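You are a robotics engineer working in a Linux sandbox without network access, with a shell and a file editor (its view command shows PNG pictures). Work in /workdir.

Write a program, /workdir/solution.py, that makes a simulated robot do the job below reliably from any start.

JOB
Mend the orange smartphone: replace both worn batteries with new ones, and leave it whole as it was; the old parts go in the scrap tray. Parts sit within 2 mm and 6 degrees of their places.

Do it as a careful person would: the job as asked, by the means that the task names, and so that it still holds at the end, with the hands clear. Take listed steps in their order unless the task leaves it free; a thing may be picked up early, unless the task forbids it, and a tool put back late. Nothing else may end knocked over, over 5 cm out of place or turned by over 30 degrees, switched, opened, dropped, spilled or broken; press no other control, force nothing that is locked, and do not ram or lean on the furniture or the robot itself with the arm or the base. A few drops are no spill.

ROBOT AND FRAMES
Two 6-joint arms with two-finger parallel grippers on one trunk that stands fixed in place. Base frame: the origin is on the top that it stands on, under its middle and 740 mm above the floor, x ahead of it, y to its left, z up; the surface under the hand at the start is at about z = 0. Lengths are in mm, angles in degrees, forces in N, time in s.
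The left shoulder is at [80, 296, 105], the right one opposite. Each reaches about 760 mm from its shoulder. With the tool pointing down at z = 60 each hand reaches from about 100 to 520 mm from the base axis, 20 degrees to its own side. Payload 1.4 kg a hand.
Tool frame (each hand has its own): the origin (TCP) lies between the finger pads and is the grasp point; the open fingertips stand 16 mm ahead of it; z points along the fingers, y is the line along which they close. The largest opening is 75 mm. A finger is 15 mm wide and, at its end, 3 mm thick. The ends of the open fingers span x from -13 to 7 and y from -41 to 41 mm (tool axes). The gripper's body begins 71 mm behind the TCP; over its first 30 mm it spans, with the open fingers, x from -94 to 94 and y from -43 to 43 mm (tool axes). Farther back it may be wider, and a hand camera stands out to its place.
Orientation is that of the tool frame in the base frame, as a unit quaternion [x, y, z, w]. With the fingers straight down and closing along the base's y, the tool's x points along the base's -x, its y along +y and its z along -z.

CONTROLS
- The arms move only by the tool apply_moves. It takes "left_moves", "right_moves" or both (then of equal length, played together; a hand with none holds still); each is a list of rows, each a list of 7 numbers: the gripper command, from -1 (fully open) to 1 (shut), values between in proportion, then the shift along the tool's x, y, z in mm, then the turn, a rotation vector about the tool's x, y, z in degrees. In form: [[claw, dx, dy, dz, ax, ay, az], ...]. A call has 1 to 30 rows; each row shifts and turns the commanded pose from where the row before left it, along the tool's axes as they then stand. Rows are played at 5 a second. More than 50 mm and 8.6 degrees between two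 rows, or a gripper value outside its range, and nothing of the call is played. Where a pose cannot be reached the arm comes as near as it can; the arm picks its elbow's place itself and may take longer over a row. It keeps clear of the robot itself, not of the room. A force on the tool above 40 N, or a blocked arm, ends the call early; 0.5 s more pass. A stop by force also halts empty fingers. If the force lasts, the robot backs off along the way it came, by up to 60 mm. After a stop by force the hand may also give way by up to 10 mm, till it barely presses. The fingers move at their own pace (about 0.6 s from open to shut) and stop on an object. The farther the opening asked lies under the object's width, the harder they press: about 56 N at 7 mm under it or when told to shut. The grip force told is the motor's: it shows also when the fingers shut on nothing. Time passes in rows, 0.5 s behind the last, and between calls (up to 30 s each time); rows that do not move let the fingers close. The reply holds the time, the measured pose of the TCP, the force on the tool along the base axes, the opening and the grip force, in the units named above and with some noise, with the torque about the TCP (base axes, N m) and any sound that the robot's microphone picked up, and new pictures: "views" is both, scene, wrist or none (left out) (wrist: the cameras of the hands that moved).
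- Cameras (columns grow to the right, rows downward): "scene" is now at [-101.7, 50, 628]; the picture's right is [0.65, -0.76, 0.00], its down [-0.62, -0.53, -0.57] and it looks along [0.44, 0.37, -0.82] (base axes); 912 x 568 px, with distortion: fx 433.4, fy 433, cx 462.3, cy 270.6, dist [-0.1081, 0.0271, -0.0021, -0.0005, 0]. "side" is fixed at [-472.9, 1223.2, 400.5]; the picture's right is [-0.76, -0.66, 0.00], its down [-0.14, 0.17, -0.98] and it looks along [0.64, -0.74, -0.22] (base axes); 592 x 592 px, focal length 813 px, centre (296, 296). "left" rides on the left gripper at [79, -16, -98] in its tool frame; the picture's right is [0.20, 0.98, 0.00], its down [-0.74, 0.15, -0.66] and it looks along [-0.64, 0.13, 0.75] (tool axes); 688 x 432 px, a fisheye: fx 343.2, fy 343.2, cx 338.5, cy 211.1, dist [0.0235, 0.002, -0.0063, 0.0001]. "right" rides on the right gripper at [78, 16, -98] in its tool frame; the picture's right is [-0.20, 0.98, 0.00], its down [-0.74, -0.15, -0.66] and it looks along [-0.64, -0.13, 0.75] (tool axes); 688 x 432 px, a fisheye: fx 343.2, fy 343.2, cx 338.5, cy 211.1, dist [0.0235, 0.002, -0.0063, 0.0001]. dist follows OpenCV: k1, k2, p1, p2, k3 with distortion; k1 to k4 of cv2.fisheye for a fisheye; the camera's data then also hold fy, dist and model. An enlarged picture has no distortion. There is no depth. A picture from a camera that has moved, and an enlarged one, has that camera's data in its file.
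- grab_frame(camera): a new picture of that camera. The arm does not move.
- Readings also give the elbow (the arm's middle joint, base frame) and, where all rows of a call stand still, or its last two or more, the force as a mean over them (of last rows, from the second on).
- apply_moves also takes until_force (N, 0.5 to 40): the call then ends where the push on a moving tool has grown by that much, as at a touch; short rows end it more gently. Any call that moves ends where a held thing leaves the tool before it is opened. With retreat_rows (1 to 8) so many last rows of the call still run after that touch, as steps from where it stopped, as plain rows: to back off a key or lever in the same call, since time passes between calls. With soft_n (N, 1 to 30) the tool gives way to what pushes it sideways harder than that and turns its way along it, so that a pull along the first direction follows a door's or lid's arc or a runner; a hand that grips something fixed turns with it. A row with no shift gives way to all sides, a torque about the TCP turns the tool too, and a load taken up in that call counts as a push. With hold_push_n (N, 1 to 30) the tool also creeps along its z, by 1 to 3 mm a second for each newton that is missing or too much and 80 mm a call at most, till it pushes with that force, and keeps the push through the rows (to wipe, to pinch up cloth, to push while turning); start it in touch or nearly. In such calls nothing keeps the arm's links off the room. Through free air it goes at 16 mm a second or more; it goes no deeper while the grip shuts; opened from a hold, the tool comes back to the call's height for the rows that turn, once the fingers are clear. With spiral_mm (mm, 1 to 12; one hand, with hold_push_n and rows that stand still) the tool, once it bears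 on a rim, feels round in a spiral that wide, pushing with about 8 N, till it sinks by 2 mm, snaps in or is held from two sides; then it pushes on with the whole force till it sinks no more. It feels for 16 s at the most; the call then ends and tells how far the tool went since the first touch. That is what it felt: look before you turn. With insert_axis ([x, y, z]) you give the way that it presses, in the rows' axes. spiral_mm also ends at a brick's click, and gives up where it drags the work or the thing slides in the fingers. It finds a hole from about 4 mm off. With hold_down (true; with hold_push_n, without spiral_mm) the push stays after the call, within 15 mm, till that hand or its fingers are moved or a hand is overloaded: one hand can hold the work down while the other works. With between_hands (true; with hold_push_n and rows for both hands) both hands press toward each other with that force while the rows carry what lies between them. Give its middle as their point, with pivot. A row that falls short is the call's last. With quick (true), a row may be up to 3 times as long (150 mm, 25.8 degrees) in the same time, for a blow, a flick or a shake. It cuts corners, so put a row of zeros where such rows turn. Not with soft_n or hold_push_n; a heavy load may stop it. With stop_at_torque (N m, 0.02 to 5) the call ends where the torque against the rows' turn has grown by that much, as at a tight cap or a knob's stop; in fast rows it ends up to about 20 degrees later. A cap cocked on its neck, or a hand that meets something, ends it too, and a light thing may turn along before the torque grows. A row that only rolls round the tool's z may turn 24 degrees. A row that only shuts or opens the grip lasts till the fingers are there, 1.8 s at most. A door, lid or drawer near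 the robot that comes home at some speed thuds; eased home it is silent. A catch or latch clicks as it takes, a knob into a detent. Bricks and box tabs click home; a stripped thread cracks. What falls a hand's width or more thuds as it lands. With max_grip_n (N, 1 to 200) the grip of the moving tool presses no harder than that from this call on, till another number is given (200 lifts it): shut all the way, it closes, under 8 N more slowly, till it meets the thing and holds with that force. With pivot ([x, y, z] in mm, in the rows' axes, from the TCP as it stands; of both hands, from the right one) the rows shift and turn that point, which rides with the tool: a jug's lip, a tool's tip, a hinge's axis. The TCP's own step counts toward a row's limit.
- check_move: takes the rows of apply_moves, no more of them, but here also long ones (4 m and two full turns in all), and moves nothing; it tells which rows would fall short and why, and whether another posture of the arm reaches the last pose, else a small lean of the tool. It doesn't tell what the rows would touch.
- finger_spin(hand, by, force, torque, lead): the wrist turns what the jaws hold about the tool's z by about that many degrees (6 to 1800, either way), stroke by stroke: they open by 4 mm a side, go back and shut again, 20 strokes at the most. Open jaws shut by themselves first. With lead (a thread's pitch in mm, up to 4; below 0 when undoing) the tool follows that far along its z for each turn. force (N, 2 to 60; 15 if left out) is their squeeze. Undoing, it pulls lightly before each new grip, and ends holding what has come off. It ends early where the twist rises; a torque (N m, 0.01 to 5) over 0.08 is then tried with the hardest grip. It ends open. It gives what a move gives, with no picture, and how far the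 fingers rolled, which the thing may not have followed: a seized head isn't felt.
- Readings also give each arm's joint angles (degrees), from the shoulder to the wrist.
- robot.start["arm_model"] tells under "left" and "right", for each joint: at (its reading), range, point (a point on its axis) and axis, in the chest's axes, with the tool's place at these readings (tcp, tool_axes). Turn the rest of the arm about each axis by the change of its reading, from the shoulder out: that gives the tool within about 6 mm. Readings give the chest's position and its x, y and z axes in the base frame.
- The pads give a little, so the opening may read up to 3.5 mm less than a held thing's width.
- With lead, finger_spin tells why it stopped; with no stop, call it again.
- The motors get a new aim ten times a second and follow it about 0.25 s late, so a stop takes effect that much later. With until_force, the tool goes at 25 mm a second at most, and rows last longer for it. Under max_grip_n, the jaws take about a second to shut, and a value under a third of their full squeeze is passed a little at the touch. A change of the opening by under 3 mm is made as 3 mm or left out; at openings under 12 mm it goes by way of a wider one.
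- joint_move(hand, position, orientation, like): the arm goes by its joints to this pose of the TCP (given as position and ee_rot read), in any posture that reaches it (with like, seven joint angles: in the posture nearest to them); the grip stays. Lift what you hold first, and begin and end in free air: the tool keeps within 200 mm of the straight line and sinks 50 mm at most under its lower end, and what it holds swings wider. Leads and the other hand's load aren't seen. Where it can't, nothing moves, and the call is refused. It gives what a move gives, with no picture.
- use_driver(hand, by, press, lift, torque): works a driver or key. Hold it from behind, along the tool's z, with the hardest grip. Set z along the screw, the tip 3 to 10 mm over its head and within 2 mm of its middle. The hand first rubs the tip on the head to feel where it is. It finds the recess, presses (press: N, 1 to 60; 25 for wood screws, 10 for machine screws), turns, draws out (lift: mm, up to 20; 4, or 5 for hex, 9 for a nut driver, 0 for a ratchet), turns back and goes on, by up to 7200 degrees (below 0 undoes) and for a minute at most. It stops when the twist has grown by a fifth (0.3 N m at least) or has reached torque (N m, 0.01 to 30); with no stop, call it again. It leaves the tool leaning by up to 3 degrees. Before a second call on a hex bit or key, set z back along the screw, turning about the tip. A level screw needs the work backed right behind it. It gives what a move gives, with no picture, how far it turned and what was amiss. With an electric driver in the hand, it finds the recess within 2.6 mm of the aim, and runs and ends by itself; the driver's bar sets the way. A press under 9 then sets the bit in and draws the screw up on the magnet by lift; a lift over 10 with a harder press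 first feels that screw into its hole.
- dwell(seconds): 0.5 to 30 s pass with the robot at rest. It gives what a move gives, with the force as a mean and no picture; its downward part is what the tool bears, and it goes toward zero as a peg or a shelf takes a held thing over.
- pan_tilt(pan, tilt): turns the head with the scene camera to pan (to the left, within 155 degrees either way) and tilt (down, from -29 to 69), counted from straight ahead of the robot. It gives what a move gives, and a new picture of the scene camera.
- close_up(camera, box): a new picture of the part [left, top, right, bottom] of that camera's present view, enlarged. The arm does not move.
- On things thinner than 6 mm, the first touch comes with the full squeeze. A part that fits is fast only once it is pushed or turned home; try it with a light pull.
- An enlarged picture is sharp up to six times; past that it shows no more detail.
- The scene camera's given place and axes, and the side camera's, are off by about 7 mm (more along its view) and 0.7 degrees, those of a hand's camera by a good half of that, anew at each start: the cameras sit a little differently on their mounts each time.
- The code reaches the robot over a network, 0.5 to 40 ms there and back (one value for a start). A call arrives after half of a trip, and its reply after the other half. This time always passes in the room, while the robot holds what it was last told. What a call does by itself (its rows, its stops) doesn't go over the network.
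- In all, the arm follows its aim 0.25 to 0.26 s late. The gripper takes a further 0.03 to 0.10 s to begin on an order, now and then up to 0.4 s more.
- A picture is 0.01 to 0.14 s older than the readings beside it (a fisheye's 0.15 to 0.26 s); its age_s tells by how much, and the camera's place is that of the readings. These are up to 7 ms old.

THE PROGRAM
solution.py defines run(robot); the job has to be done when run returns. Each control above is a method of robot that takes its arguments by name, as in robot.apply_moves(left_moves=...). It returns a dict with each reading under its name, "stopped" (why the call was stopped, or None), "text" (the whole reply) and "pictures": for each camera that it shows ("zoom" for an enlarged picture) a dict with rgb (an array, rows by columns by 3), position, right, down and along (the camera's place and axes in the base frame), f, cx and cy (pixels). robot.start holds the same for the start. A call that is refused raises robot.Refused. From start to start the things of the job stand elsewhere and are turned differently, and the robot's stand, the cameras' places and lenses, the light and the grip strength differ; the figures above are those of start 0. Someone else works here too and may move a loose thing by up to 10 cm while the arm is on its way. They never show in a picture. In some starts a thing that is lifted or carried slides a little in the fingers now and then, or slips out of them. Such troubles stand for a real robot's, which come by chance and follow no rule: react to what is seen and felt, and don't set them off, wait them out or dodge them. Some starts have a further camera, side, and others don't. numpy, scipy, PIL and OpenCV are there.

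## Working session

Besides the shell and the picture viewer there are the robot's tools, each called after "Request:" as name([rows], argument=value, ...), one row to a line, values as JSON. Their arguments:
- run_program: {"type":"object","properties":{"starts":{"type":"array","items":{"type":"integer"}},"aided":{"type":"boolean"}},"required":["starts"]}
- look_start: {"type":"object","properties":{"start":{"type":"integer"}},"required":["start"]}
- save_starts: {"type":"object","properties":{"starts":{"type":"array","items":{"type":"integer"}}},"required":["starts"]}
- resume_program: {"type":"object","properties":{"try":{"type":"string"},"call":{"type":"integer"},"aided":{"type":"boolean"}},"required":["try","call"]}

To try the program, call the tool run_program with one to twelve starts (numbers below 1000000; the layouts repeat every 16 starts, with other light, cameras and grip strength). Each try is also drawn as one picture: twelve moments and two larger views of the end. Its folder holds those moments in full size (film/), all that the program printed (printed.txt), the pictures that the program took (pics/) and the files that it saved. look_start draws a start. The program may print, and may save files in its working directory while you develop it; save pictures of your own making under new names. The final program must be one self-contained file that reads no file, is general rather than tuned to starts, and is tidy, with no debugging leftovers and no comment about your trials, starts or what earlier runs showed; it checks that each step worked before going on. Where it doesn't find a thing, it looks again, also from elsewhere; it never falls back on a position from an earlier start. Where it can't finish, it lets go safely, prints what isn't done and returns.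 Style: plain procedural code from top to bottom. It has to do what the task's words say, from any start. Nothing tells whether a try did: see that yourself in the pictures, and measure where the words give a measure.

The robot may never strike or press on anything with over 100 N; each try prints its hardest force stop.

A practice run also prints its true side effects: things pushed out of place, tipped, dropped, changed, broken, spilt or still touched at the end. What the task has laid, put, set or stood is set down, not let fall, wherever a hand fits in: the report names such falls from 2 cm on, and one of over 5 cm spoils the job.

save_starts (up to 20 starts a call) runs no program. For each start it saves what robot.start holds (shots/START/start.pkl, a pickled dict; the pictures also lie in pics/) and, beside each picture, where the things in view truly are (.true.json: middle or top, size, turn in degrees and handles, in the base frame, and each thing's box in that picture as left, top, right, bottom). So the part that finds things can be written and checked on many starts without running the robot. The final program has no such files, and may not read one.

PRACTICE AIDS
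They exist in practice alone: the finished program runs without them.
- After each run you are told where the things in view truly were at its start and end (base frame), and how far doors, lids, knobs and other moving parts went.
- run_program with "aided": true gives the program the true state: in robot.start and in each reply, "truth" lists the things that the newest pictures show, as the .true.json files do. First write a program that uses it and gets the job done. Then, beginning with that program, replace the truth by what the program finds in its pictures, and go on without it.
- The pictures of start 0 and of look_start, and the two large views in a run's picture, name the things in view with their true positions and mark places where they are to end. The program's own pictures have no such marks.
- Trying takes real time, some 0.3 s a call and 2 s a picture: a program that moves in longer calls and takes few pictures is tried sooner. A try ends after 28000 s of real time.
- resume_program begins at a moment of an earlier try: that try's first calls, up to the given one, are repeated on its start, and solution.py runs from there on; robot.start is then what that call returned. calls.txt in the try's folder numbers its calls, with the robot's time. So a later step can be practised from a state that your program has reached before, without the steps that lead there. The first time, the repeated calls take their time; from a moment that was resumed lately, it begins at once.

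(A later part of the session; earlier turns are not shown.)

```bash
cd /workdir && cat dv.py && cat p3.py
```

```text
np.set_printoptions(precision=2, suppress=True, linewidth=220)
TRACE = []
S.npic = 0
def six(T): return np.r_[place_of(T), turn_of(T)]
def rel6(T): return six(inv(S.phone) @ T) if S.phone is not None else six(T)
def dif6(A, B): return np.r_[place_of(A) - place_of(B), turn_of(A @ inv(B))]
def sound():
    return [l for l in S.reply['text'].replace('. ', '\n').split('\n') if 'ound' in l or 'click' in l or 'thud' in l or 'heard' in l] or ''
def note(*a):
    with open('trace.txt', 'a') as f: print(f"[{S.reply['clock']}]", *a, file=f)
def keep(part, around, reach, turn):
    import pickle
    with open('states.pkl', 'ab') as f: pickle.dump(dict(n=S.npic, name=part.name, camera=camera(), hand=hand(), phone=S.phone, around=around, reach=reach, turn=turn, held=S.held is part, mount=S.mount, width=S.width), f)


# ---------------------------------------------------------------- finding things

def overview():
    pic = soften(S.robot.grab_frame(camera='scene')['pictures']['scene'])
    return pic, camera_pose(pic)


def bare_table(pic, eye):
    """Where the table round the arm shows bare and is not hidden by it, at one pixel to the millimetre."""
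    view = tones(top_view(pic, eye, pose((*S.axis, 0)), 400))
    usual = np.median(view[150:400, 400:600], (0, 1))
    bare = (abs(view - usual) < (0.45, 0.12, 0.15, 0.1)).all(2).astype(np.uint8)
    joints = np.array([(*S.axis, 0), (*S.axis, 105), S.reply['left_elbow'], apply(hand(), (0, 0, 256)), place_of(hand())])
    grown = eye[2, 3] / (eye[2, 3] - joints[:, 2:])
    cast = ((place_of(eye) + (joints - place_of(eye)) * grown)[:, :2] - S.axis + 400).astype(int)
    for a, b, scale in zip(cast, cast[1:], (grown[:-1, 0] + grown[1:, 0]) / 2):
        cv2.line(bare, a, b, 0, int(80 * scale))
    return cv2.circle(bare, (400 - S.axis).astype(int), 75, 0, -1)


def get_ready(robot):
    """Swings the arm aside and finds from the fingers how the camera sits on the hand."""
    S.robot = robot
    remember(robot.start)
    S.axis = np.array(robot.start['arm_model']['left']['point'][0][:2]) + robot.start['chest position'][:2]
    S.mount = inv(S.read) @ camera_pose(robot.start['pictures']['left'])
    swing(level(from_polar(230, polar(place_of(hand()))[1], 110), yaw_of(hand())))
    S.bare = bare_table(*overview())
    eye = pose(place_of(S.mount))
    best, most = None, 0.6
    for direction in (80, 95, 110):
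        swing(level(from_polar(230, direction, 110), direction))
        look()
        shift, agreed = fit(S.pic, inv(S.mount) @ eye, inv(eye) @ inv(TIP), lambda _: finger_edges(S.width),
                            (4, 4, 4, 0.3, 0.3, 0.3), (48, 24, 12, 6, 3))
        note('mount', six(shift), agreed)  # DEV
        if agreed > most:
            best, most = shift, agreed
        if most > 0.95:
            break
    if best is None:
        raise Setback('the camera does not show the fingers')
    S.mount = eye @ inv(best) @ inv(eye) @ S.mount


def seat_of(part):
    return S.phone @ pose(part.seat)


def glance(part):
    look(WIDE_VIEW if part.size[1] > 100 else NEAR_VIEW)
    if over_phone(hand()):
        see_plate()


def guesses(part, around, reach, turn):
    yield around
    yield from (where for _, where in matches(S.pic, camera(), part, around, reach, turn))


def recognise(part, around, reach, turn):
    """Sets the part's pose from the last picture, if it shows there within reach and turn of a pose."""
    keep(part, around, reach, turn)  # DEV
    best, most = None, 0.55
    spread = (4, 4, 6, 2, 0.4, 0.6) if part is S.held else (4, 4, 6, 1.5, 1, 3)
    twins = [other.at for other in S.parts if other is not part and other.name == part.name and other.at is not None]
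    for guess in guesses(part, around, reach, turn):
        where, agreed = fit_part(S.pic, camera(), part, guess, spread, (14, 7, 3))
        note('  part', part.name, 'pic', S.npic, 'prior' if guess is around else 'match', 'agreed', round(agreed, 2), rel6(where), 'in hand', six(inv(hand()) @ where))  # DEV
        if agreed > most and all(norm(place_of(where) - place_of(twin)) > 15 for twin in twins):
            best, most = where, agreed
        if most > 0.85:
            break
    if best is not None:
        part.at = best
    return best is not None


def levelled(T):
    return level(place_of(T), yaw_of(T))


def hover_over(T, height):
    """The hand pose above a part's pose, turned half round if the wrist cannot roll that far."""
    above = level((*place_of(T)[:2], height), yaw_of(T))
    return above if abs(roll_of(above)) < MOST_ROLL else above @ pose(turn=(0, 0, 180))


def see_again(part):
    """Goes over the part's last known place and looks for it there."""
    rise()
    swing(hover_over(part.at, max(CARRY, part.at[2, 3] + 25)))
    glance(part)
    return recognise(part, levelled(part.at), 28, 12)


def search(part):
    """Looks for the part from higher up, round its last known place first and then all over the table."""
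    radius, direction = polar(place_of(part.at))
    near = [(np.clip(radius - 45 + out, 185, 330), np.clip(direction + side, -75, 130))
            for out, side in ((0, 0), (-60, 0), (0, -20), (0, 20))]
    everywhere = [(190, d) for d in range(-72, 121, 32)] + [(320, d) for d in range(110, -71, -20)]
    rise(100)
    set_fingers(75)
    for radius, direction in near + everywhere:
        swing(within_reach(level(from_polar(radius, direction, 130), direction - 90)))
        look(WIDE_VIEW)
        for height in (part.size[2] + 3, 34):
            if recognise(part, pose(from_polar(radius + 55, direction, height)), 130, 180):
                return
    raise Setback(f'the {part.name} was not found')


def find(part):
    for _ in range(3):
        if see_again(part):
            return
        note('LOST', part.name)  # DEV
        search(part)
    raise Setback(f'the {part.name} was not found')


def find_phone(cover):
    """Finds the cover from afar and from near by, and takes the phone's frame from it."""
    pic, eye = overview()
    S.bare |= bare_table(pic, eye)
    cv2.imwrite('bare.png', S.bare[::-1] * 255)  # DEV
    ahead = pose((330, 330, 34))
    likeness, cover.at = (matches(pic, eye, cover, ahead, 180, 12) + [(0, ahead)])[0]
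    find(cover)
    S.phone = level((*place_of(cover.at)[:2], 0), yaw_of(cover.at))
    correct_hand(seat_of(cover) @ inv(cover.at) @ hand())
    if not see_plate():
        raise Setback('the clamp under the phone was not found')


def find_area(is_colour, size, height, name):
    """Finds a coloured thing with the head's camera, moving the arm out of the way if need be."""
    for direction in (None, -60, 100):
        if direction is not None:
            rise(100)
            swing(level(from_polar(220, direction, 100), direction))
            remember(S.robot.dwell(seconds=0.5))
        found = coloured_area(*overview(), pose((300, 350, height)), 350, is_colour, size)
        if found is not None:
            return found
    raise Setback(f'the {name} was not found')


def find_tray():
    S.tray = find_area(is_red, (135, 110), 15, 'scrap tray')


# ---------------------------------------------------------------- handling parts

def see_lying(part):
    glance(part)
    if not recognise(part, levelled(part.at), 14, 0):
        raise Setback(f'the {part.name} is not where it was')


def see_held(part):
    glance(part)
    if not recognise(part, hand() @ S.grip, 12, 6):
        raise Setback(f'the {part.name} does not show in the hand')
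    S.grip = inv(hand()) @ part.at


def steer(see, goal, within, straight=0):
    """Moves and looks by turns until the hand is at its goal."""
    for step in range(8):
        hop(goal(), straight)
        see()
        miss = inv(goal()) @ hand()
        note(' steer', step, six(miss))  # DEV
        if (abs(place_of(miss)) < np.array(within) * (1 + step / 8)).all() and norm(turn_of(miss)) < 1.2 + step / 4:
            return
    raise Setback('the hand does not come to its goal')


def take(part):
    """Grips a part that has just been seen, and lifts it."""
    turned = 180 * (abs(wrap(yaw_of(hand()) - yaw_of(part.at))) > 90)
    gap = part.gap if over_phone(part.at) else 12
    hold = level((0, part.hold, -part.depth), turned)
    set_fingers(part.size[0] + gap)
    steer(lambda: see_lying(part), lambda: part.at @ hold @ pose((0, 0, part.depth + 4)), (0.3 * gap, 3, 2.5))
    steer(lambda: see_lying(part), lambda: part.at @ hold, (1.5, 2, 0.7), part.depth + 2)
    S.grip = inv(hand()) @ part.at
    set_fingers(0)
    if abs(S.width + 0.5 - part.size[0]) > 1.7:
        set_fingers(part.size[0] + gap)
        raise Setback(f'the grip on the {part.name} is not right')
    S.held = part
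    note('GRIPPED', part.name, rel6(part.at), 'seat', part.seat, 'grip', six(S.grip), S.width)  # DEV
    move_up(16, 2)
    rise()
    see_held(part)


def carry(goal):
    """Brings the held part over a pose."""
    rise()
    above = goal @ inv(S.grip)
    above[2, 3] = CARRY
    swing(above)


def let_go(gap):
    part, S.held = S.held, None
    part.at = hand() @ S.grip
    set_fingers(part.size[0] + gap)
    move_up(14, 3)


def lower():
    """Goes down until the hand bears on something."""
    for _ in range(8):
        before = hand()[2, 3]
        if move_up(-18, 1.5, until_force=4) and before - hand()[2, 3] < 1:
            return


def set_down(part, goal):
    """Lowers the held part until it rests, and lets go."""
    follow(line(hand(), shifted(goal @ inv(S.grip), (0, 0, 14)), 6), until_force=8)
    lower()
    note('DOWN', part.name, 'height', (hand() @ S.grip)[2, 3] - goal[2, 3], 'at', place_of(goal))  # DEV
    if (hand() @ S.grip)[2, 3] > goal[2, 3] + 12:
        raise Setback(f'something is in the way of the {part.name}')
    let_go(12)
    see_lying(part)


def free_spot(part):
    """A bare place on the table near the phone, with room for the part and the fingers."""
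    rim = outline(0, 0, part.size[0] + 16, part.size[1], 0, spacing=5)[0]
    free = cv2.distanceTransform(S.bare, cv2.DIST_L2, 5)
    best, least = None, np.inf
    for radius in range(185, 310, 10):
        for direction in range(-80, 120, 3):
            spot = level(from_polar(radius, direction, part.size[2]), direction)
            points = apply(spot, np.vstack([rim, rim / 2]))
            column, row = np.round(points[:, :2] - S.axis + 400).astype(int).T
            room = free[row, column].min() - 8
            for other in S.parts:
                if other is not part and other.at is not None:
                    outside = abs(apply(inv(other.at), points)[:, :2]) - np.array(other.size[:2]) / 2 - (8, 0)
                    room = min(room, norm(np.maximum(outside, 0), axis=1).min())
            cost = norm(place_of(spot) - place_of(S.phone)) - 15 * min(room, 22)
            if room > 8 and cost < least:
                best, least = spot, cost
    if best is None:
        raise Setback(f'there is no room for the {part.name}')
    return best


def park(part):
    """Lays the held part on the table; a spot that it finds taken is not tried again."""
    spot = free_spot(part)
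    carry(spot)
    try:
        set_down(part, spot)
    finally:
        if S.held:
            cv2.circle(S.bare, (place_of(spot)[:2] - S.axis + 400).astype(int), 30, 0, -1)


def in_tray(part):
    inside = inv(S.tray) @ part.at
    return (abs(place_of(inside)[:2]) < (50, 35)).all() and part.at[2, 3] < 24


def scrap(part):
    """Lays the held battery in its half of the tray."""
    for _ in range(3):
        tray = S.tray
        spot = level((*apply(tray, (25 * np.sign(part.seat[1]), 0, 0))[:2], 4 + part.size[2]), yaw_of(tray) - 90)
        carry(spot)
        look(WIDE_VIEW)
        seen = coloured_area(S.pic, camera(), pose((*place_of(tray)[:2], 20)), 170, is_red, (130, 100))
        note('tray', None if seen is None else dif6(seen, tray))  # DEV
        if seen is None:
            find_tray()
            continue
        S.tray = seen
        if norm((place_of(seen) - place_of(tray))[:2]) < 10:
            set_down(part, spot)
            break
    if S.held or not in_tray(part):
        raise Setback(f'the {part.name} is not in the tray')


def near_seat(part, aside, above):
    miss = inv(seat_of(part)) @ part.at
    note('MISS', part.name, six(miss))  # DEV
    return abs(miss[:2, 3]).max() < aside and miss[2, 3] < above and norm(turn_of(miss)) < 5


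def snapped():
    return S.heard[-1:] == ['snap']


def push_home():
    """Pushes down, harder each time, until a snap has been heard."""
    for force in (18, 25, 32):
        if not snapped():
            move_up(-44, 1.5, until_force=force)


def insert(part):
    """Lowers the held part between its guides and pushes it home."""
    seat = seat_of(part)
    if abs(roll_of(seat @ inv(S.grip))) > MOST_ROLL or tilt_of(S.grip) > 12:
        raise Setback(f'the {part.name} sits badly in the hand')
    carry(seat)
    see_held(part)
    S.heard.clear()
    for _ in range(6):
        steer(lambda: see_held(part), lambda: shifted(seat, (0, 0, 6)) @ inv(S.grip), (1, 1, 1.5))
        hop(shifted(seat, (0, 0, -1)) @ inv(S.grip), 6)
        see_held(part)
        if snapped() or near_seat(part, 1.2, 2.4):
            break
        move_up(8, 4)
    else:
        raise Setback(f'the {part.name} does not go in')
    if part.snaps:
        push_home()
    let_go(part.gap)
    see_lying(part)
    if part.snaps and not snapped() and near_seat(part, 1.5, 2.4):
        set_fingers(0)
        steer(lambda: glance(part), lambda: seat @ pose((0, 0, 6)), (2, 2, 2))
        push_home()
        move_up(14, 4)
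        set_fingers(part.size[0] + part.gap)
        see_lying(part)
    if not near_seat(part, 2, 1.3) or (part.snaps and not snapped()):
        raise Setback(f'the {part.name} is not home')


# ---------------------------------------------------------------- the job

def move_part(part, step):
    """Takes a part and does a step with it, beginning afresh after a setback."""
    for tries_left in range(6, -1, -1):
        try:
            if S.held:
                park(part)
            if S.opening == 0:
                rise()
                set_fingers(75)
            find(part)
            if step is not scrap or not in_tray(part):
                take(part)
                step(part)
            return
        except Setback as trouble:
            note('SETBACK', trouble)  # DEV
            if not tries_left:
                raise


def withdraw():
    """Puts down what the hand still holds and lifts it clear."""
    for action in (park, lambda part: (lower(), let_go(12))):
        with suppress(Setback):
            if S.held:
                action(S.held)
    rise(100)


def new_part(kind, y, z, gap, hold=0):
    return SimpleNamespace(**kind, seat=(0, y, z), gap=gap, hold=hold, snaps=z > 30, at=None)


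def run(robot):
    cover = new_part(COVER, 0, 34, 12, -12)
    bridges = [new_part(SPEAKER, -47, 30.6, 8), new_part(COIL, -11, 30.6, 8), new_part(SHIELD, 27, 30.6, 8)]
    worn = [new_part(WORN_CELL, -26, 29, 5, 4), new_part(WORN_CELL, 7, 29, 5)]
    new = [new_part(NEW_CELL, -26, 29, 5, 4), new_part(NEW_CELL, 7, 29, 5)]
    S.parts = [cover] + bridges + worn + new
    steps = ([(part, park) for part in [cover] + bridges] + [(part, scrap) for part in worn]
             + [(part, insert) for part in new + bridges[::-1] + [cover]])
    try:
        get_ready(robot)
        find_tray()
        find_phone(cover)
        for part in [cover] + bridges + worn:
            part.at = seat_of(part)
        while steps:
            part, step = steps[0]
            if part.at is None:
                mat = find_area(is_green, (160, 90), 10, 'mat')
                for cell, side in zip(new, (-40, 40)):
                    cell.at = mat @ pose((side, 0, 7))
            move_part(part, step)
            steps.pop(0)
    except (Setback, robot.Refused) as trouble:
        print(f'Stopped: {trouble}. Not done:', ', '.join(f'{step.__name__} the {part.name}' for part, step in steps))
    withdraw()
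```

```bash
cd /workdir && cat p1.py
```

```text
from contextlib import suppress
from itertools import combinations_with_replacement
from types import SimpleNamespace

import cv2
import numpy as np
from numpy.linalg import inv, norm
from scipy.spatial.transform import Rotation

# ---------------------------------------------------------------- the things

TABLE, BLACK, ORANGE, COPPER = (190, 188, 175), (52, 52, 54), (205, 100, 48), (175, 95, 45)
WHITE, METAL, RED = (195, 193, 180), (175, 175, 168), (170, 45, 45)
CELL_BLUE, CELL_YELLOW, DULL, DULL_YELLOW = (45, 72, 120), (130, 112, 50), (135, 128, 105), (130, 115, 52)

LIGHT, BLUE = np.eye(4)[:2]

# A part's frame lies in the middle of its top; the fingers close along its x.
# A mark is (colour, colour under it, x, y, width, length, corner radius, turn).
# A rim is (axis, height, edge radius, change of tones) of the sides that stand out from what lies behind them.
COVER = dict(name='cover', size=(58, 132, 10), depth=6.5, colour=ORANGE, rim=None,
             marks=[(BLACK, ORANGE, 0, -14, 40, 78, 5, 0), (BLACK, ORANGE, 0, 51, 38, 20, 4, 0)])
SPEAKER = dict(name='speaker', size=(48, 26, 8.4), depth=4.8, colour=WHITE, rim=None,
               marks=[(BLACK, WHITE, 0, -5.2, 32, 12, 3, 0)])
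COIL = dict(name='coil', size=(48, 36, 8.4), depth=4.8, colour=BLACK, rim=(1, 1.5, 0.3, -0.5 * (LIGHT + BLUE)),
            marks=[(COPPER, BLACK, 0, 0, 33, 33, 16.5, 0), (BLACK, COPPER, 0, 0, 14, 14, 7, 0)])
SHIELD = dict(name='shield', size=(48, 30, 8.4), depth=4.8, colour=METAL, rim=None,
              marks=[(RED, METAL, 0, 9.5, 40, 7, 0, 0)]
              + [(BLACK, METAL, x, y, 2.3, 2.3, 1.15, 0) for x in (-14, 0, 14) for y in (-9, -2)])
WORN_CELL = dict(name='worn battery', size=(40, 30, 7), depth=3, colour=DULL, rim=None,
                 marks=[(DULL_YELLOW, DULL, 14.83, 0, 7.65, 27.3, 0, 0)]
                 + [(RED, DULL, -3.6, 0, 30, 2, 0, turn) for turn in (-41.5, 41.5)])
NEW_CELL = dict(name='new battery', size=(40, 30, 7), depth=3, colour=CELL_BLUE, rim=(0, 7, 1, 0.6 * BLUE),
                marks=[(CELL_YELLOW, CELL_BLUE, 14.83, 0, 7.65, 27.3, 0, 0)])


# ---------------------------------------------------------------- geometry

def pose(place=(0, 0, 0), turn=(0, 0, 0)):
    T = np.eye(4)
    T[:3, :3] = Rotation.from_rotvec(turn, degrees=True).as_matrix()
    T[:3, 3] = place
    return T


def level(place, yaw):
    return pose(place, (0, 0, yaw))


def place_of(T):
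    return T[:3, 3].copy()


def turn_of(T):
    return Rotation.from_matrix(T[:3, :3]).as_rotvec(degrees=True)


def yaw_of(T):
    return np.degrees(np.arctan2(T[1, 0], T[0, 0]))


def tilt_of(T):
    return np.degrees(np.arccos(np.clip(T[2, 2], -1, 1)))


def wrap(angle):
    return (angle + 180) % 360 - 180


def apply(T, points):
    return np.asarray(points, float) @ T[:3, :3].T + T[:3, 3]


def outline(x, y, width, length, radius, turn=0, spacing=1.5):
    """Points and outward normals round a rectangle with rounded corners."""
    points, normals = [], []
    half = np.array([width, length, 0]) / 2
    for quarter in range(4):
        out, along = level((0, 0, 0), 90 * quarter)[:3, :2].T
        straight = abs(along) @ half - max(radius, 1)
        count = round(2 * straight / spacing)
        for i in range(count):
            normals.append(out)
            points.append(out * half + along * straight * ((2 * i + 1) / count - 1))
        count = max(round(radius * np.pi / 2 / spacing), 2) if radius > 1 else 0
        for i in range(count):
            angle = (i + 0.5) / count * np.pi / 2
            normals.append(out * np.cos(angle) + along * np.sin(angle))
            points.append((out + along) * (half - radius) + radius * normals[-1])
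    T = level((x, y, 0), turn)
    return apply(T, points), np.array(normals) @ T[:3, :3].T


def silhouette(points, normals, bottom, top, radius, eye):
    """The outline of a slab with rounded edges as it shows from the eye."""
    points = points - radius * normals
    faces_eye = np.sum((eye - points) * normals, 1) > radius
    points[:, 2] = np.where(faces_eye, bottom + radius, top - radius)
    out = np.cross(np.cross([0, 0, 1], normals), eye - points)
    out *= (np.sign(np.sum(out * normals, 1)) / norm(out, axis=1))[:, None]
    return points + radius * out, normals


# ---------------------------------------------------------------- pictures

def camera_pose(pic):
    T = pose(pic['position'])
    T[:3, :3] = Rotation.from_matrix(np.array([pic['right'], pic['down'], pic['along']]).T).as_matrix()
    return T


def pixels(pic, points):
    """Where points, given in the camera's frame, show in its picture."""
    xy = points[..., :2] / np.maximum(points[..., 2:], 1)
    if pic.get('model') == 'radial':
        r2 = np.minimum(np.sum(xy * xy, -1, keepdims=True), 4)
        xy = xy * (1 + pic['dist'][0] * r2 + pic['dist'][1] * r2 ** 2)
    return xy * pic['f'] + [pic['cx'], pic['cy']]


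def tones(rgb):
    """Brightness, blueness, warmth and greenness, in logs so that shade and exposure hardly matter."""
    r, g, b = np.moveaxis(np.log(np.asarray(rgb, np.float32) + 8), -1, 0)
    return np.stack([(r + g + b) / 3, np.maximum(b - r, 0), np.maximum(r - b, 0), g - (r + b) / 2], -1)


def top_view(pic, camera, plane, reach, scale=1.0):
    """The picture as seen square on a plane; columns run along the plane's x, rows along its y."""
    steps = np.arange(-round(reach * scale), round(reach * scale) + 1) / scale
    x, y = np.meshgrid(steps, steps)
    at = pixels(pic, apply(inv(camera) @ plane, np.dstack([x, y, 0 * x]))).astype(np.float32)
    return cv2.remap(pic['soft'], at[..., 0], at[..., 1], cv2.INTER_LINEAR, borderValue=TABLE)


def soften(pic):
    return dict(pic, soft=cv2.GaussianBlur(pic['rgb'].astype(np.float32), (0, 0), 0.7))


def edge_set(points, normals, step, along=None):
    """Edge samples: place, normal, direction, and the change of tones from outside to inside."""
    along = np.cross([0, 0, 1], normals) if along is None else along
    return np.hstack([points, normals, along, np.tile(step / (step @ step), (len(points), 1))])


def plate_edges(eye):
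    """The blue clamp plate and its sliding jaw, in the phone's frame."""
    plate = silhouette(*outline(0, 0, 84, 200.2, 0, spacing=3), 4.6, 8.9, 1.9, eye)
    points, normals = silhouette(*outline(0, -73.5, 34.75, 11.9, 0), 19.2, 21.2, 0.5, eye)
    free = normals[:, 1] < 0.5
    return np.vstack([edge_set(*plate, 0.7 * BLUE), edge_set(points[free], normals[free], 0.7 * LIGHT - 0.5 * BLUE)])


def part_edges(part, eye):
    sets = [edge_set(*outline(*shape), tones(colour) - tones(under)) for colour, under, *shape in part.marks]
    if part.rim:
        axis, height, radius, step = part.rim
        points, normals = outline(0, 0, *part.size[:2], 0)
        clear = abs(normals[:, axis]) > 0.5
        sets.append(edge_set(*silhouette(points[clear], normals[clear], -height, 0, radius, eye), step))
    return np.vstack(sets)


def finger_edges(opening):
    """The lower edges of the pads and the outer edges of the fingertips, in the tool's frame."""
    sets, along = [], np.linspace(0, 1, 12)[:, None]
    for side in (-1, 1):
        for start, run, normal in (((5, opening / 2, 16), (-9, 0, 0), -1), ((7, opening / 2 + 3.04, 14), (0, 2.16, -12), 1)):
            start, run = np.array([start, run]) * [1, side, 1]
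            sets.append(edge_set(start + along * run, np.tile([0, normal * side, 0], (12, 1)), -LIGHT,
                                 np.tile(run / norm(run), (12, 1))))
    return np.vstack(sets)


def find_edges(pic, seen_from, edges, reach):
    """Looks across each edge sample, up to reach pixels, for its change of tones."""
    points, normals, along, steps = np.split(edges, [3, 6, 9], 1)
    at = pixels(pic, apply(seen_from, points))
    along = pixels(pic, apply(seen_from, points + 0.1 * along)) - at
    along /= norm(along, axis=1)[:, None]
    across = along[:, ::-1] * [1, -1]
    across *= np.sign(np.sum(across * (pixels(pic, apply(seen_from, points + 0.1 * normals)) - at), 1))[:, None]
    offsets = np.arange(-reach - 4, reach + 5)
    colours = 0
    for aside in (-1.5, 0, 1.5):
        line = (at[:, None] + offsets[:, None] * across[:, None] + aside * along[:, None]).astype(np.float32)
        colours += cv2.remap(pic['soft'], line[..., 0], line[..., 1], cv2.INTER_LINEAR, borderMode=cv2.BORDER_REPLICATE) / 3
    height = np.sum(tones(colours) * steps[:, None], 2)
    drop = np.lib.stride_tricks.sliding_window_view(height, 9, 1) @ [0, 0.3, 0.4, 0.3, 0, -0.3, -0.4, -0.3, 0]
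    best = np.argmax(drop * (1 - 0.4 * (offsets[4:-4] / reach) ** 2), 1)
    rows = np.arange(len(edges))
    window = colours[rows[:, None], best[:, None] + np.arange(9)]
    outside = window[:, -2:].mean(1, keepdims=True)
    change = window[:, :2].mean(1, keepdims=True) - outside
    inside_share = np.sum((window[:, 1:-1] - outside) * change, 2) / np.maximum(np.sum(change ** 2, 2), 1)
    found = at + (offsets[best + 4] - 3.5 + np.clip(inside_share, 0, 1).sum(1))[:, None] * across
    in_view = (found > 4).all(1) & (found < np.array(pic['rgb'].shape[1::-1]) - 5).all(1)
    return found, across, in_view & (drop[rows, best] > 0.35)


def fit(pic, before, after, edges_for, spread, reaches):
    """Finds the small shift with which before @ shift @ after lays a model on the picture.

    Returns the shift and the share of the model's edges that then agree with the picture."""
    x, spread = np.zeros(6), np.array(spread, float)
    for reach in reaches:
        seen_from = before @ pose(x[:3], x[3:]) @ after
        edges = edges_for(place_of(inv(seen_from)))
        found, across, good = find_edges(pic, seen_from, edges, reach)

        def misses(v):
            at = pixels(pic, apply(before @ pose(v[:3], v[3:]) @ after, edges[good, :3]))
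            return np.sum((at - found[good]) * across[good], 1)

        for i in range(8):
            miss = misses(x)
            slope = np.array([misses(x + 1e-3 * unit) - miss for unit in np.eye(6)]) / 1e-3
            weighted = slope / (1 + (miss / max(reach * 0.65 ** i, 1)) ** 2) ** 2
            x = x - np.linalg.solve(weighted @ slope.T + np.diag(spread ** -2), weighted @ miss + x / spread ** 2)
    fit.dbg = (found, good, misses(x), np.sqrt(np.diag(inv(weighted @ slope.T + np.diag(spread ** -2)))))  # DEV
    return pose(x[:3], x[3:]), np.sum(abs(misses(x)) < 1.2) / len(edges)


def fit_part(pic, camera, part, guess, spread, reaches):
    shift, agreed = fit(pic, inv(camera) @ guess, np.eye(4), lambda eye: part_edges(part, eye), spread, reaches)
    return guess @ shift, agreed


def coloured_area(pic, camera, around, reach, is_colour, size):
    """Pose of the patch of a colour, whole or in two pieces, that best fits a size; its x runs along its length."""
    mask = is_colour(*np.moveaxis(tones(top_view(pic, camera, around, reach)), -1, 0)).astype(np.uint8)
    mask = cv2.morphologyEx(mask, cv2.MORPH_OPEN, np.ones((3, 3), np.uint8))
    pieces = [c for c in cv2.findContours(mask, cv2.RETR_EXTERNAL, cv2.CHAIN_APPROX_SIMPLE)[0] if cv2.contourArea(c) > 350]
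    best, least = None, 35
    for pair in combinations_with_replacement(pieces, 2):
        middle, sides, angle = cv2.minAreaRect(np.vstack(pair))
        miss = abs(max(sides) - size[0]) + abs(min(sides) - size[1])
        if miss < least:
            yaw = (angle + 90 * (sides[0] < sides[1]) + 90) % 180 - 90
            best, least = around @ level((*(np.array(middle) - reach), 0), yaw), miss
    return best


def is_red(light, blue, warm, green):
    return (warm > 0.6) & (green < -0.25)


def is_green(light, blue, warm, green):
    return (green > 0.3) & (blue < 0.7) & (warm < 0.3)


def template(part):
    """The part's top, painted at one pixel to the millimetre."""
    half = np.array(part.size[:2]) // 2 - 1
    image = np.full((*(4 * (2 * half[::-1] + 1)), 3), part.colour, np.float32)
    for colour, _, *shape in part.marks:
        corners = (outline(*shape, spacing=0.3)[0][:, :2] + half) * 4 + 1.5
        cv2.fillPoly(image, [np.round(corners).astype(np.int32)], colour)
    return tones(cv2.GaussianBlur(cv2.resize(image, None, fx=0.25, fy=0.25, interpolation=cv2.INTER_AREA), (0, 0), 0.8))


def matches(pic, camera, part, around, reach, turn):
    """Likeness and pose of the places that look most like the part, within reach and turn of a pose."""
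    wanted = template(part)
    margin = max(wanted.shape) // 2
    found = []
    for yaw in sorted(np.arange(-turn, turn + 1, 6), key=abs):
        plane = around @ pose(turn=(0, 0, yaw))
        view = tones(cv2.GaussianBlur(top_view(pic, camera, plane, reach + margin), (0, 0), 0.6))
        product = cv2.matchTemplate(view, wanted - wanted.mean((0, 1)), cv2.TM_CCORR)
        area = wanted.shape[1::-1]
        cut = tuple(slice(n // 2, -(n // 2)) for n in wanted.shape[:2])
        variance = (cv2.blur(view ** 2, area) - cv2.blur(view, area) ** 2).sum(2)[cut]
        likeness = 2 * product / np.prod(area) / (variance + wanted.var((0, 1)).sum())
        for _ in range(3):
            _, best, _, at = cv2.minMaxLoc(likeness)
            found.append((best, plane @ pose((*(np.array(at) - np.array(likeness.shape[::-1]) // 2), 0))))
            cv2.circle(likeness, at, 20, -1, -1)
    kept = []
    for best, where in sorted(found, key=lambda match: -match[0]):
        if best > 0.45 and all(norm(place_of(where) - place_of(other)) > 20 for _, other in kept):
            kept.append((best, where))
    return kept[:4]
```

```bash
cd /workdir && cat sm.sh tr.sh && ./sm.sh 020 && ls runs | tail -20
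```

```text
#!/bin/bash
# summary of runs: sm.sh 020
for d in runs/$1_start*; do r=$(basename $d); echo "== $r: snaps $(grep -c "^\[.*move.*heard.*snap" $d/trace.txt) pops $(grep -c "^\[.*move.*heard.*pop" $d/trace.txt) pics $(grep -o 'pic [0-9]*' $d/trace.txt | tail -1) inserts $(grep -c 'MISS' $d/trace.txt)"; ./tr.sh $r | grep "SETBACK\|LOST\|SLIP" | cut -c1-120; done
#!/bin/bash
# tr.sh run from to
awk -v a=${2:-0} -v b=${3:-99999} '{ if (match($0,/^\[[0-9.]+\]/)) t=substr($0,2,RLENGTH-2)+0; if (t>=a && t<=b) print }' runs/$1/trace.txt | sed -E 's/ sd \[.*//; s/stopped in row ([0-9]+) \(left hand\): the force on the tool changed by as much as was asked; the commanded pose now lies on the row.s line, as far along as the tool got/TOUCH@\1/; s/ +/ /g; s/\[ /[/g; s/ \]/]/g; s/.until_force.: /uf/; s/ None F/ F/' | cut -c1-230
== 020_start1: snaps 4 pops 4 pics pic 124 inserts 13
[527.8] SLIP clock: 527.8
[527.8] SETBACK the cover has slipped out
== 020_start2: snaps 4 pops 4 pics pic 128 inserts 19
[541.6] SETBACK the cover is not home
[613.1] SETBACK the cover is not home
== 020_start4: snaps 3 pops 4 pics pic 236 inserts 46
[417.3] SETBACK the shield is not home
[514.2] SETBACK the shield is not home
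[589.2] SETBACK the shield is not home
[656.4] SETBACK the shield is not home
[733.5] SETBACK the shield is not home
[966.5] SETBACK the cover is not home
[1040.1] SETBACK the cover is not home
[1109.4] SETBACK the cover is not home
[1179.7] SETBACK the cover is not home
[1252.1] SETBACK the cover is not home
[1326.3] SETBACK the cover is not home
[1395.9] SETBACK the cover is not home
== 020_start5: snaps 4 pops 4 pics pic 101 inserts 12
== 020_start6: snaps 4 pops 4 pics pic 111 inserts 12
== 020_start7: snaps 4 pops 4 pics pic 97 inserts 12
== 020_start8: snaps 4 pops 4 pics pic 99 inserts 12
== 020_start9: snaps 4 pops 4 pics pic 88 inserts 12
014_start7
014_start8
015_start0
015_start3
016_start0
016_start3
017_start0
017_start3
018_start0
018_start3
019_start0
019_start3
020_start1
020_start2
020_start4
020_start5
020_start6
020_start7
020_start8
020_start9
```

```bash
cd /workdir && grep -n "GRIPPED\|SETBACK\|SLIP\|LOST\|snap\|MISS" runs/020_start4/trace.txt | cut -c1-220
```

```text
22:[29.9] GRIPPED cover [-0.02  0.02 33.74  0.16 -0.12 -0.04] seat (0, 0, 34) grip [ 0.44 11.37  6.24  0.11  0.05  0.01] 57.7
49:[69.1] GRIPPED speaker [ -0.01 -46.81  30.4   -0.42   0.02   0.05] seat (0, -47, 30.6) grip [-0.52  0.12  4.16  0.   -0.11 -0.01] 47.7
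80:[103.6] GRIPPED coil [ -0.07 -10.61  29.81   0.71  -0.19  -0.17] seat (0, -11, 30.6) grip [ 0.95  0.4   4.41  0.21  0.05 -0.15] 47.7
107:[137.3] GRIPPED shield [ 0.03 26.76 30.85  0.13 -0.09 -0.01] seat (0, 27, 30.6) grip [ 0.73  0.26  5.06  0.14  0.07 -0.12] 47.7
139:[177.0] GRIPPED worn battery [  0.16 -26.66  29.2   -1.25  -0.04   0.04] seat (0, -26, 29) grip [-0.05 -4.18  2.25  0.11 -0.16  0.02] 39.2
182:[226.6] GRIPPED worn battery [ 0.03  6.66 28.91 -0.87  0.36  0.22] seat (0, 7, 29) grip [ 0.35  1.92  3.53  0.06 -0.15  0.23] 39.2
214:[270.0] GRIPPED new battery [-145.39  176.54   19.65    0.65   -0.24   21.76] seat (0, -26, 29) grip [ 0.79 -4.03  3.03 -0.36  0.08  0.38] 39.2
233:[288.8] MISS new battery [ 0.14 -0.42 -0.51  0.11 -0.1  -0.19]
238:[292.5] MISS new battery [ 0.14 -1.13  0.45 -1.03 -0.11 -0.14]
251:[307.4] GRIPPED new battery [-71.82 209.1   19.19   0.38  -0.16  22.  ] seat (0, 7, 29) grip [ 0.46 -0.39  2.36 -0.07 -0.06 -0.02] 39.2
273:[328.0] MISS new battery [-0.29 -0.22 -0.22  0.23 -0.07 -0.04]
278:[331.5] MISS new battery [-0.24 -0.34  0.03  0.12 -0.8  -0.08]
291:[351.3] GRIPPED shield [-282.32  194.3    14.36    1.44    0.04  104.25] seat (0, 27, 30.6) grip [-0.12 -0.21  4.52  0.05 -0.09 -0.02] 47.7
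310:[373.5] MISS shield [-0.33 -0.49  1.55 -0.02 -0.07 -0.02]
318:[392.6] MISS shield [ 0.45 -0.39  1.53  0.21 -0.09 -0.01]
330:[417.3] MISS shield [-2.05  0.17  2.5   0.12 -0.09  0.89]
331:[417.3] SETBACK the shield is not home
370:[448.9] GRIPPED shield [-2.07 27.1  33.13  0.11 -0.15  0.88] seat (0, 27, 30.6) grip [ 0.87  0.71  5.83  0.01  0.06 -0.07] 47.7
389:[464.8] MISS shield [-0.25 -0.81  1.59 -0.05 -0.    0.12]
397:[488.1] MISS shield [-0.05 -0.85  1.53  0.25 -0.06  0.28]
412:[514.2] MISS shield [-2.66 -2.45  2.   -2.99 -0.62  0.06]
413:[514.2] SETBACK the shield is not home
428:[525.5] GRIPPED shield [-2.64 24.63 32.63 -2.97 -0.58  0.07] seat (0, 27, 30.6) grip [ 0.6   0.19  4.72 -0.28 -0.09  0.1 ] 47.7
443:[538.2] MISS shield [ 0.32 -0.46  1.55  0.08  0.06 -0.05]
451:[562.1] MISS shield [-0.03 -0.97  1.53  0.28 -0.02  0.05]
466:[589.2] MISS shield [ 0.43 -0.35  1.56  0.15 -0.11 -0.11]
467:[589.2] SETBACK the shield is not home
482:[600.5] GRIPPED shield [ 0.43 26.8  32.09  0.14 -0.09 -0.08] seat (0, 27, 30.6) grip [ 0.07  0.17  5.16 -0.03  0.1   0.08] 47.7
497:[612.7] MISS shield [ 0.02 -0.92  1.52 -0.08 -0.14 -0.17]
505:[632.3] MISS shield [ 0.45 -0.48  1.52  0.2  -0.09 -0.03]
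517:[656.4] MISS shield [-2.34  0.02  2.5   0.18 -0.13  1.47]
518:[656.4] SETBACK the shield is not home
541:[674.8] GRIPPED shield [-2.34 27.04 33.09  0.13 -0.09  1.52] seat (0, 27, 30.6) grip [ 0.53 -0.35  5.31  0.08 -0.23  0.33] 47.7
560:[689.7] MISS shield [-0.05 -0.35  1.61 -0.23 -0.07 -0.38]
568:[708.7] MISS shield [ 0.44 -0.5   1.55  0.17 -0.08 -0.25]
580:[733.5] MISS shield [-0.1  -0.33  1.55  0.16 -0.06  0.29]
581:[733.5] SETBACK the shield is not home
604:[751.6] GRIPPED shield [-0.11 26.64 32.11  0.23 -0.11  0.29] seat (0, 27, 30.6) grip [-0.37 -1.23  4.68  0.06 -0.15 -0.07] 47.7
619:[763.5] MISS shield [ 0.19 -0.51  1.6  -0.03  0.17 -0.27]
620:[768.0] move 30 {'until_force': 18} stopped in row 19 (left hand): the force on the tool changed by as much as was asked; the commanded pose now lies on the row's line, as far along as the tool got F [0.8, -0.2, 2.6]
625:[776.0] MISS shield [ 0.08 -0.61  0.37  0.29 -0.03 -0.11]
640:[795.6] GRIPPED coil [-133.66 -273.96    9.2    -0.95   -0.15  -67.  ] seat (0, -11, 30.6) grip [ 0.22  0.44  4.48  0.14  0.04 -0.15] 47.7
660:[814.1] MISS coil [-0.08  0.62  0.57  0.1   0.03 -0.1 ]
661:[818.4] move 30 {'until_force': 18} stopped in row 18 (left hand): the force on the tool changed by as much as was asked; the commanded pose now lies on the row's line, as far along as the tool got F [-1.1, 0.2, 0.0]
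666:[826.4] MISS coil [-0.05  0.21 -0.57  0.49 -0.13  0.06]
684:[848.0] GRIPPED speaker [ -78.39 -233.46    8.44   -1.01    0.42  -45.63] seat (0, -47, 30.6) grip [-0.68  1.05  4.79  0.02  0.01  0.12] 47.7
702:[865.4] MISS speaker [-0.1  -0.19  1.03  0.13 -0.16  0.15]
703:[869.4] move 30 {'until_force': 18} stopped in row 17 (left hand): the force on the tool changed by as much as was asked; the commanded pose now lies on the row's line, as far along as the tool got F [0.0, -1.5, -0.2
708:[877.5] MISS speaker [ 0.22  0.16 -0.2  -0.37  0.1  -0.26]
723:[899.5] GRIPPED cover [-258.75  106.51   14.18    1.57   -0.    104.52] seat (0, 0, 34) grip [ 0.5  12.14  7.11 -0.08 -0.1  -0.05] 57.7
745:[922.5] MISS cover [ 0.16  0.36  1.02  0.1  -0.18  0.16]
753:[941.3] MISS cover [-0.22 -0.37  0.94  0.12 -0.16  0.15]
765:[966.5] MISS cover [-3.86  7.32  3.53 -4.17 -4.7  -0.11]
766:[966.5] SETBACK the cover is not home
785:[982.2] GRIPPED cover [-3.71  7.28 37.52 -4.18 -4.43 -0.11] seat (0, 0, 34) grip [ 0.41 11.4   6.41  0.18  0.07 -0.08] 57.7
803:[996.5] MISS cover [ 0.01  0.32  1.06  0.05 -0.12  0.33]
811:[1014.2] MISS cover [-0.22 -0.35  0.89  0.1  -0.21 -0.01]
824:[1040.1] MISS cover [-5.25 10.02  4.47 -4.29 -8.69  0.15]
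825:[1040.1] SETBACK the cover is not home
840:[1052.1] GRIPPED cover [-5.06  9.91 38.55 -4.25 -8.27  0.17] seat (0, 0, 34) grip [-0.19 11.79  6.33 -0.15 -0.62  0.29] 57.7
858:[1066.4] MISS cover [ 0.3   0.34  0.97  0.06 -0.14  0.17]
866:[1084.7] MISS cover [ 0.33 -0.27  0.93  0.16 -0.06 -0.04]
879:[1109.4] MISS cover [-3.53 13.99  3.36 -4.27 -4.27  0.38]
880:[1109.4] SETBACK the cover is not home
895:[1121.7] GRIPPED cover [-3.49 14.32 37.24 -4.26 -4.13  0.38] seat (0, 0, 34) grip [ 0.11 12.09  5.78 -0.11 -0.34  0.1 ] 57.7
913:[1136.9] MISS cover [ 0.35  0.22  1.05  0.09 -0.02  0.1 ]
921:[1155.4] MISS cover [-0.07 -0.3   0.91  0.14 -0.13  0.26]
933:[1179.7] MISS cover [-4.47  8.53  3.9  -4.18 -6.44 -0.86]
934:[1179.7] SETBACK the cover is not home
949:[1191.7] GRIPPED cover [-4.31  8.45 37.99 -4.18 -6.15 -0.82] seat (0, 0, 34) grip [ 0.51 12.16  6.58  0.09  0.12  0.25] 57.7
967:[1206.8] MISS cover [-0.16  0.37  0.92  0.1  -0.07 -0.16]
975:[1225.3] MISS cover [-0.28 -0.33  0.94  0.11 -0.24 -0.06]
987:[1252.1] MISS cover [-3.84  9.09  3.47 -4.21 -4.67 -0.75]
988:[1252.1] SETBACK the cover is not home
1007:[1267.9] GRIPPED cover [-3.75  9.05 37.47 -4.18 -4.46 -0.75] seat (0, 0, 34) grip [ 0.27 11.71  6.65  0.06  0.1   0.04] 57.7
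1025:[1283.0] MISS cover [-0.03  0.09  0.96  0.14 -0.08  0.2 ]
1033:[1301.4] MISS cover [-0.13 -0.39  0.94  0.16 -0.14  0.23]
1045:[1326.3] MISS cover [-3.92  7.15  3.56 -4.15 -4.9  -0.86]
1046:[1326.3] SETBACK the cover is not home
1061:[1338.3] GRIPPED cover [-3.8   7.12 37.59 -4.14 -4.67 -0.83] seat (0, 0, 34) grip [ 1.23 11.9   5.88  0.   -0.11 -0.19] 57.7
1079:[1353.3] MISS cover [ 0.5  -0.14  1.04  0.12  0.08 -0.32]
1087:[1370.9] MISS cover [-0.27 -0.19  0.89  0.09 -0.16 -0.03]
1099:[1395.9] MISS cover [-4.15 10.97  3.67 -4.2  -5.34 -0.88]
1100:[1395.9] SETBACK the cover is not home
```

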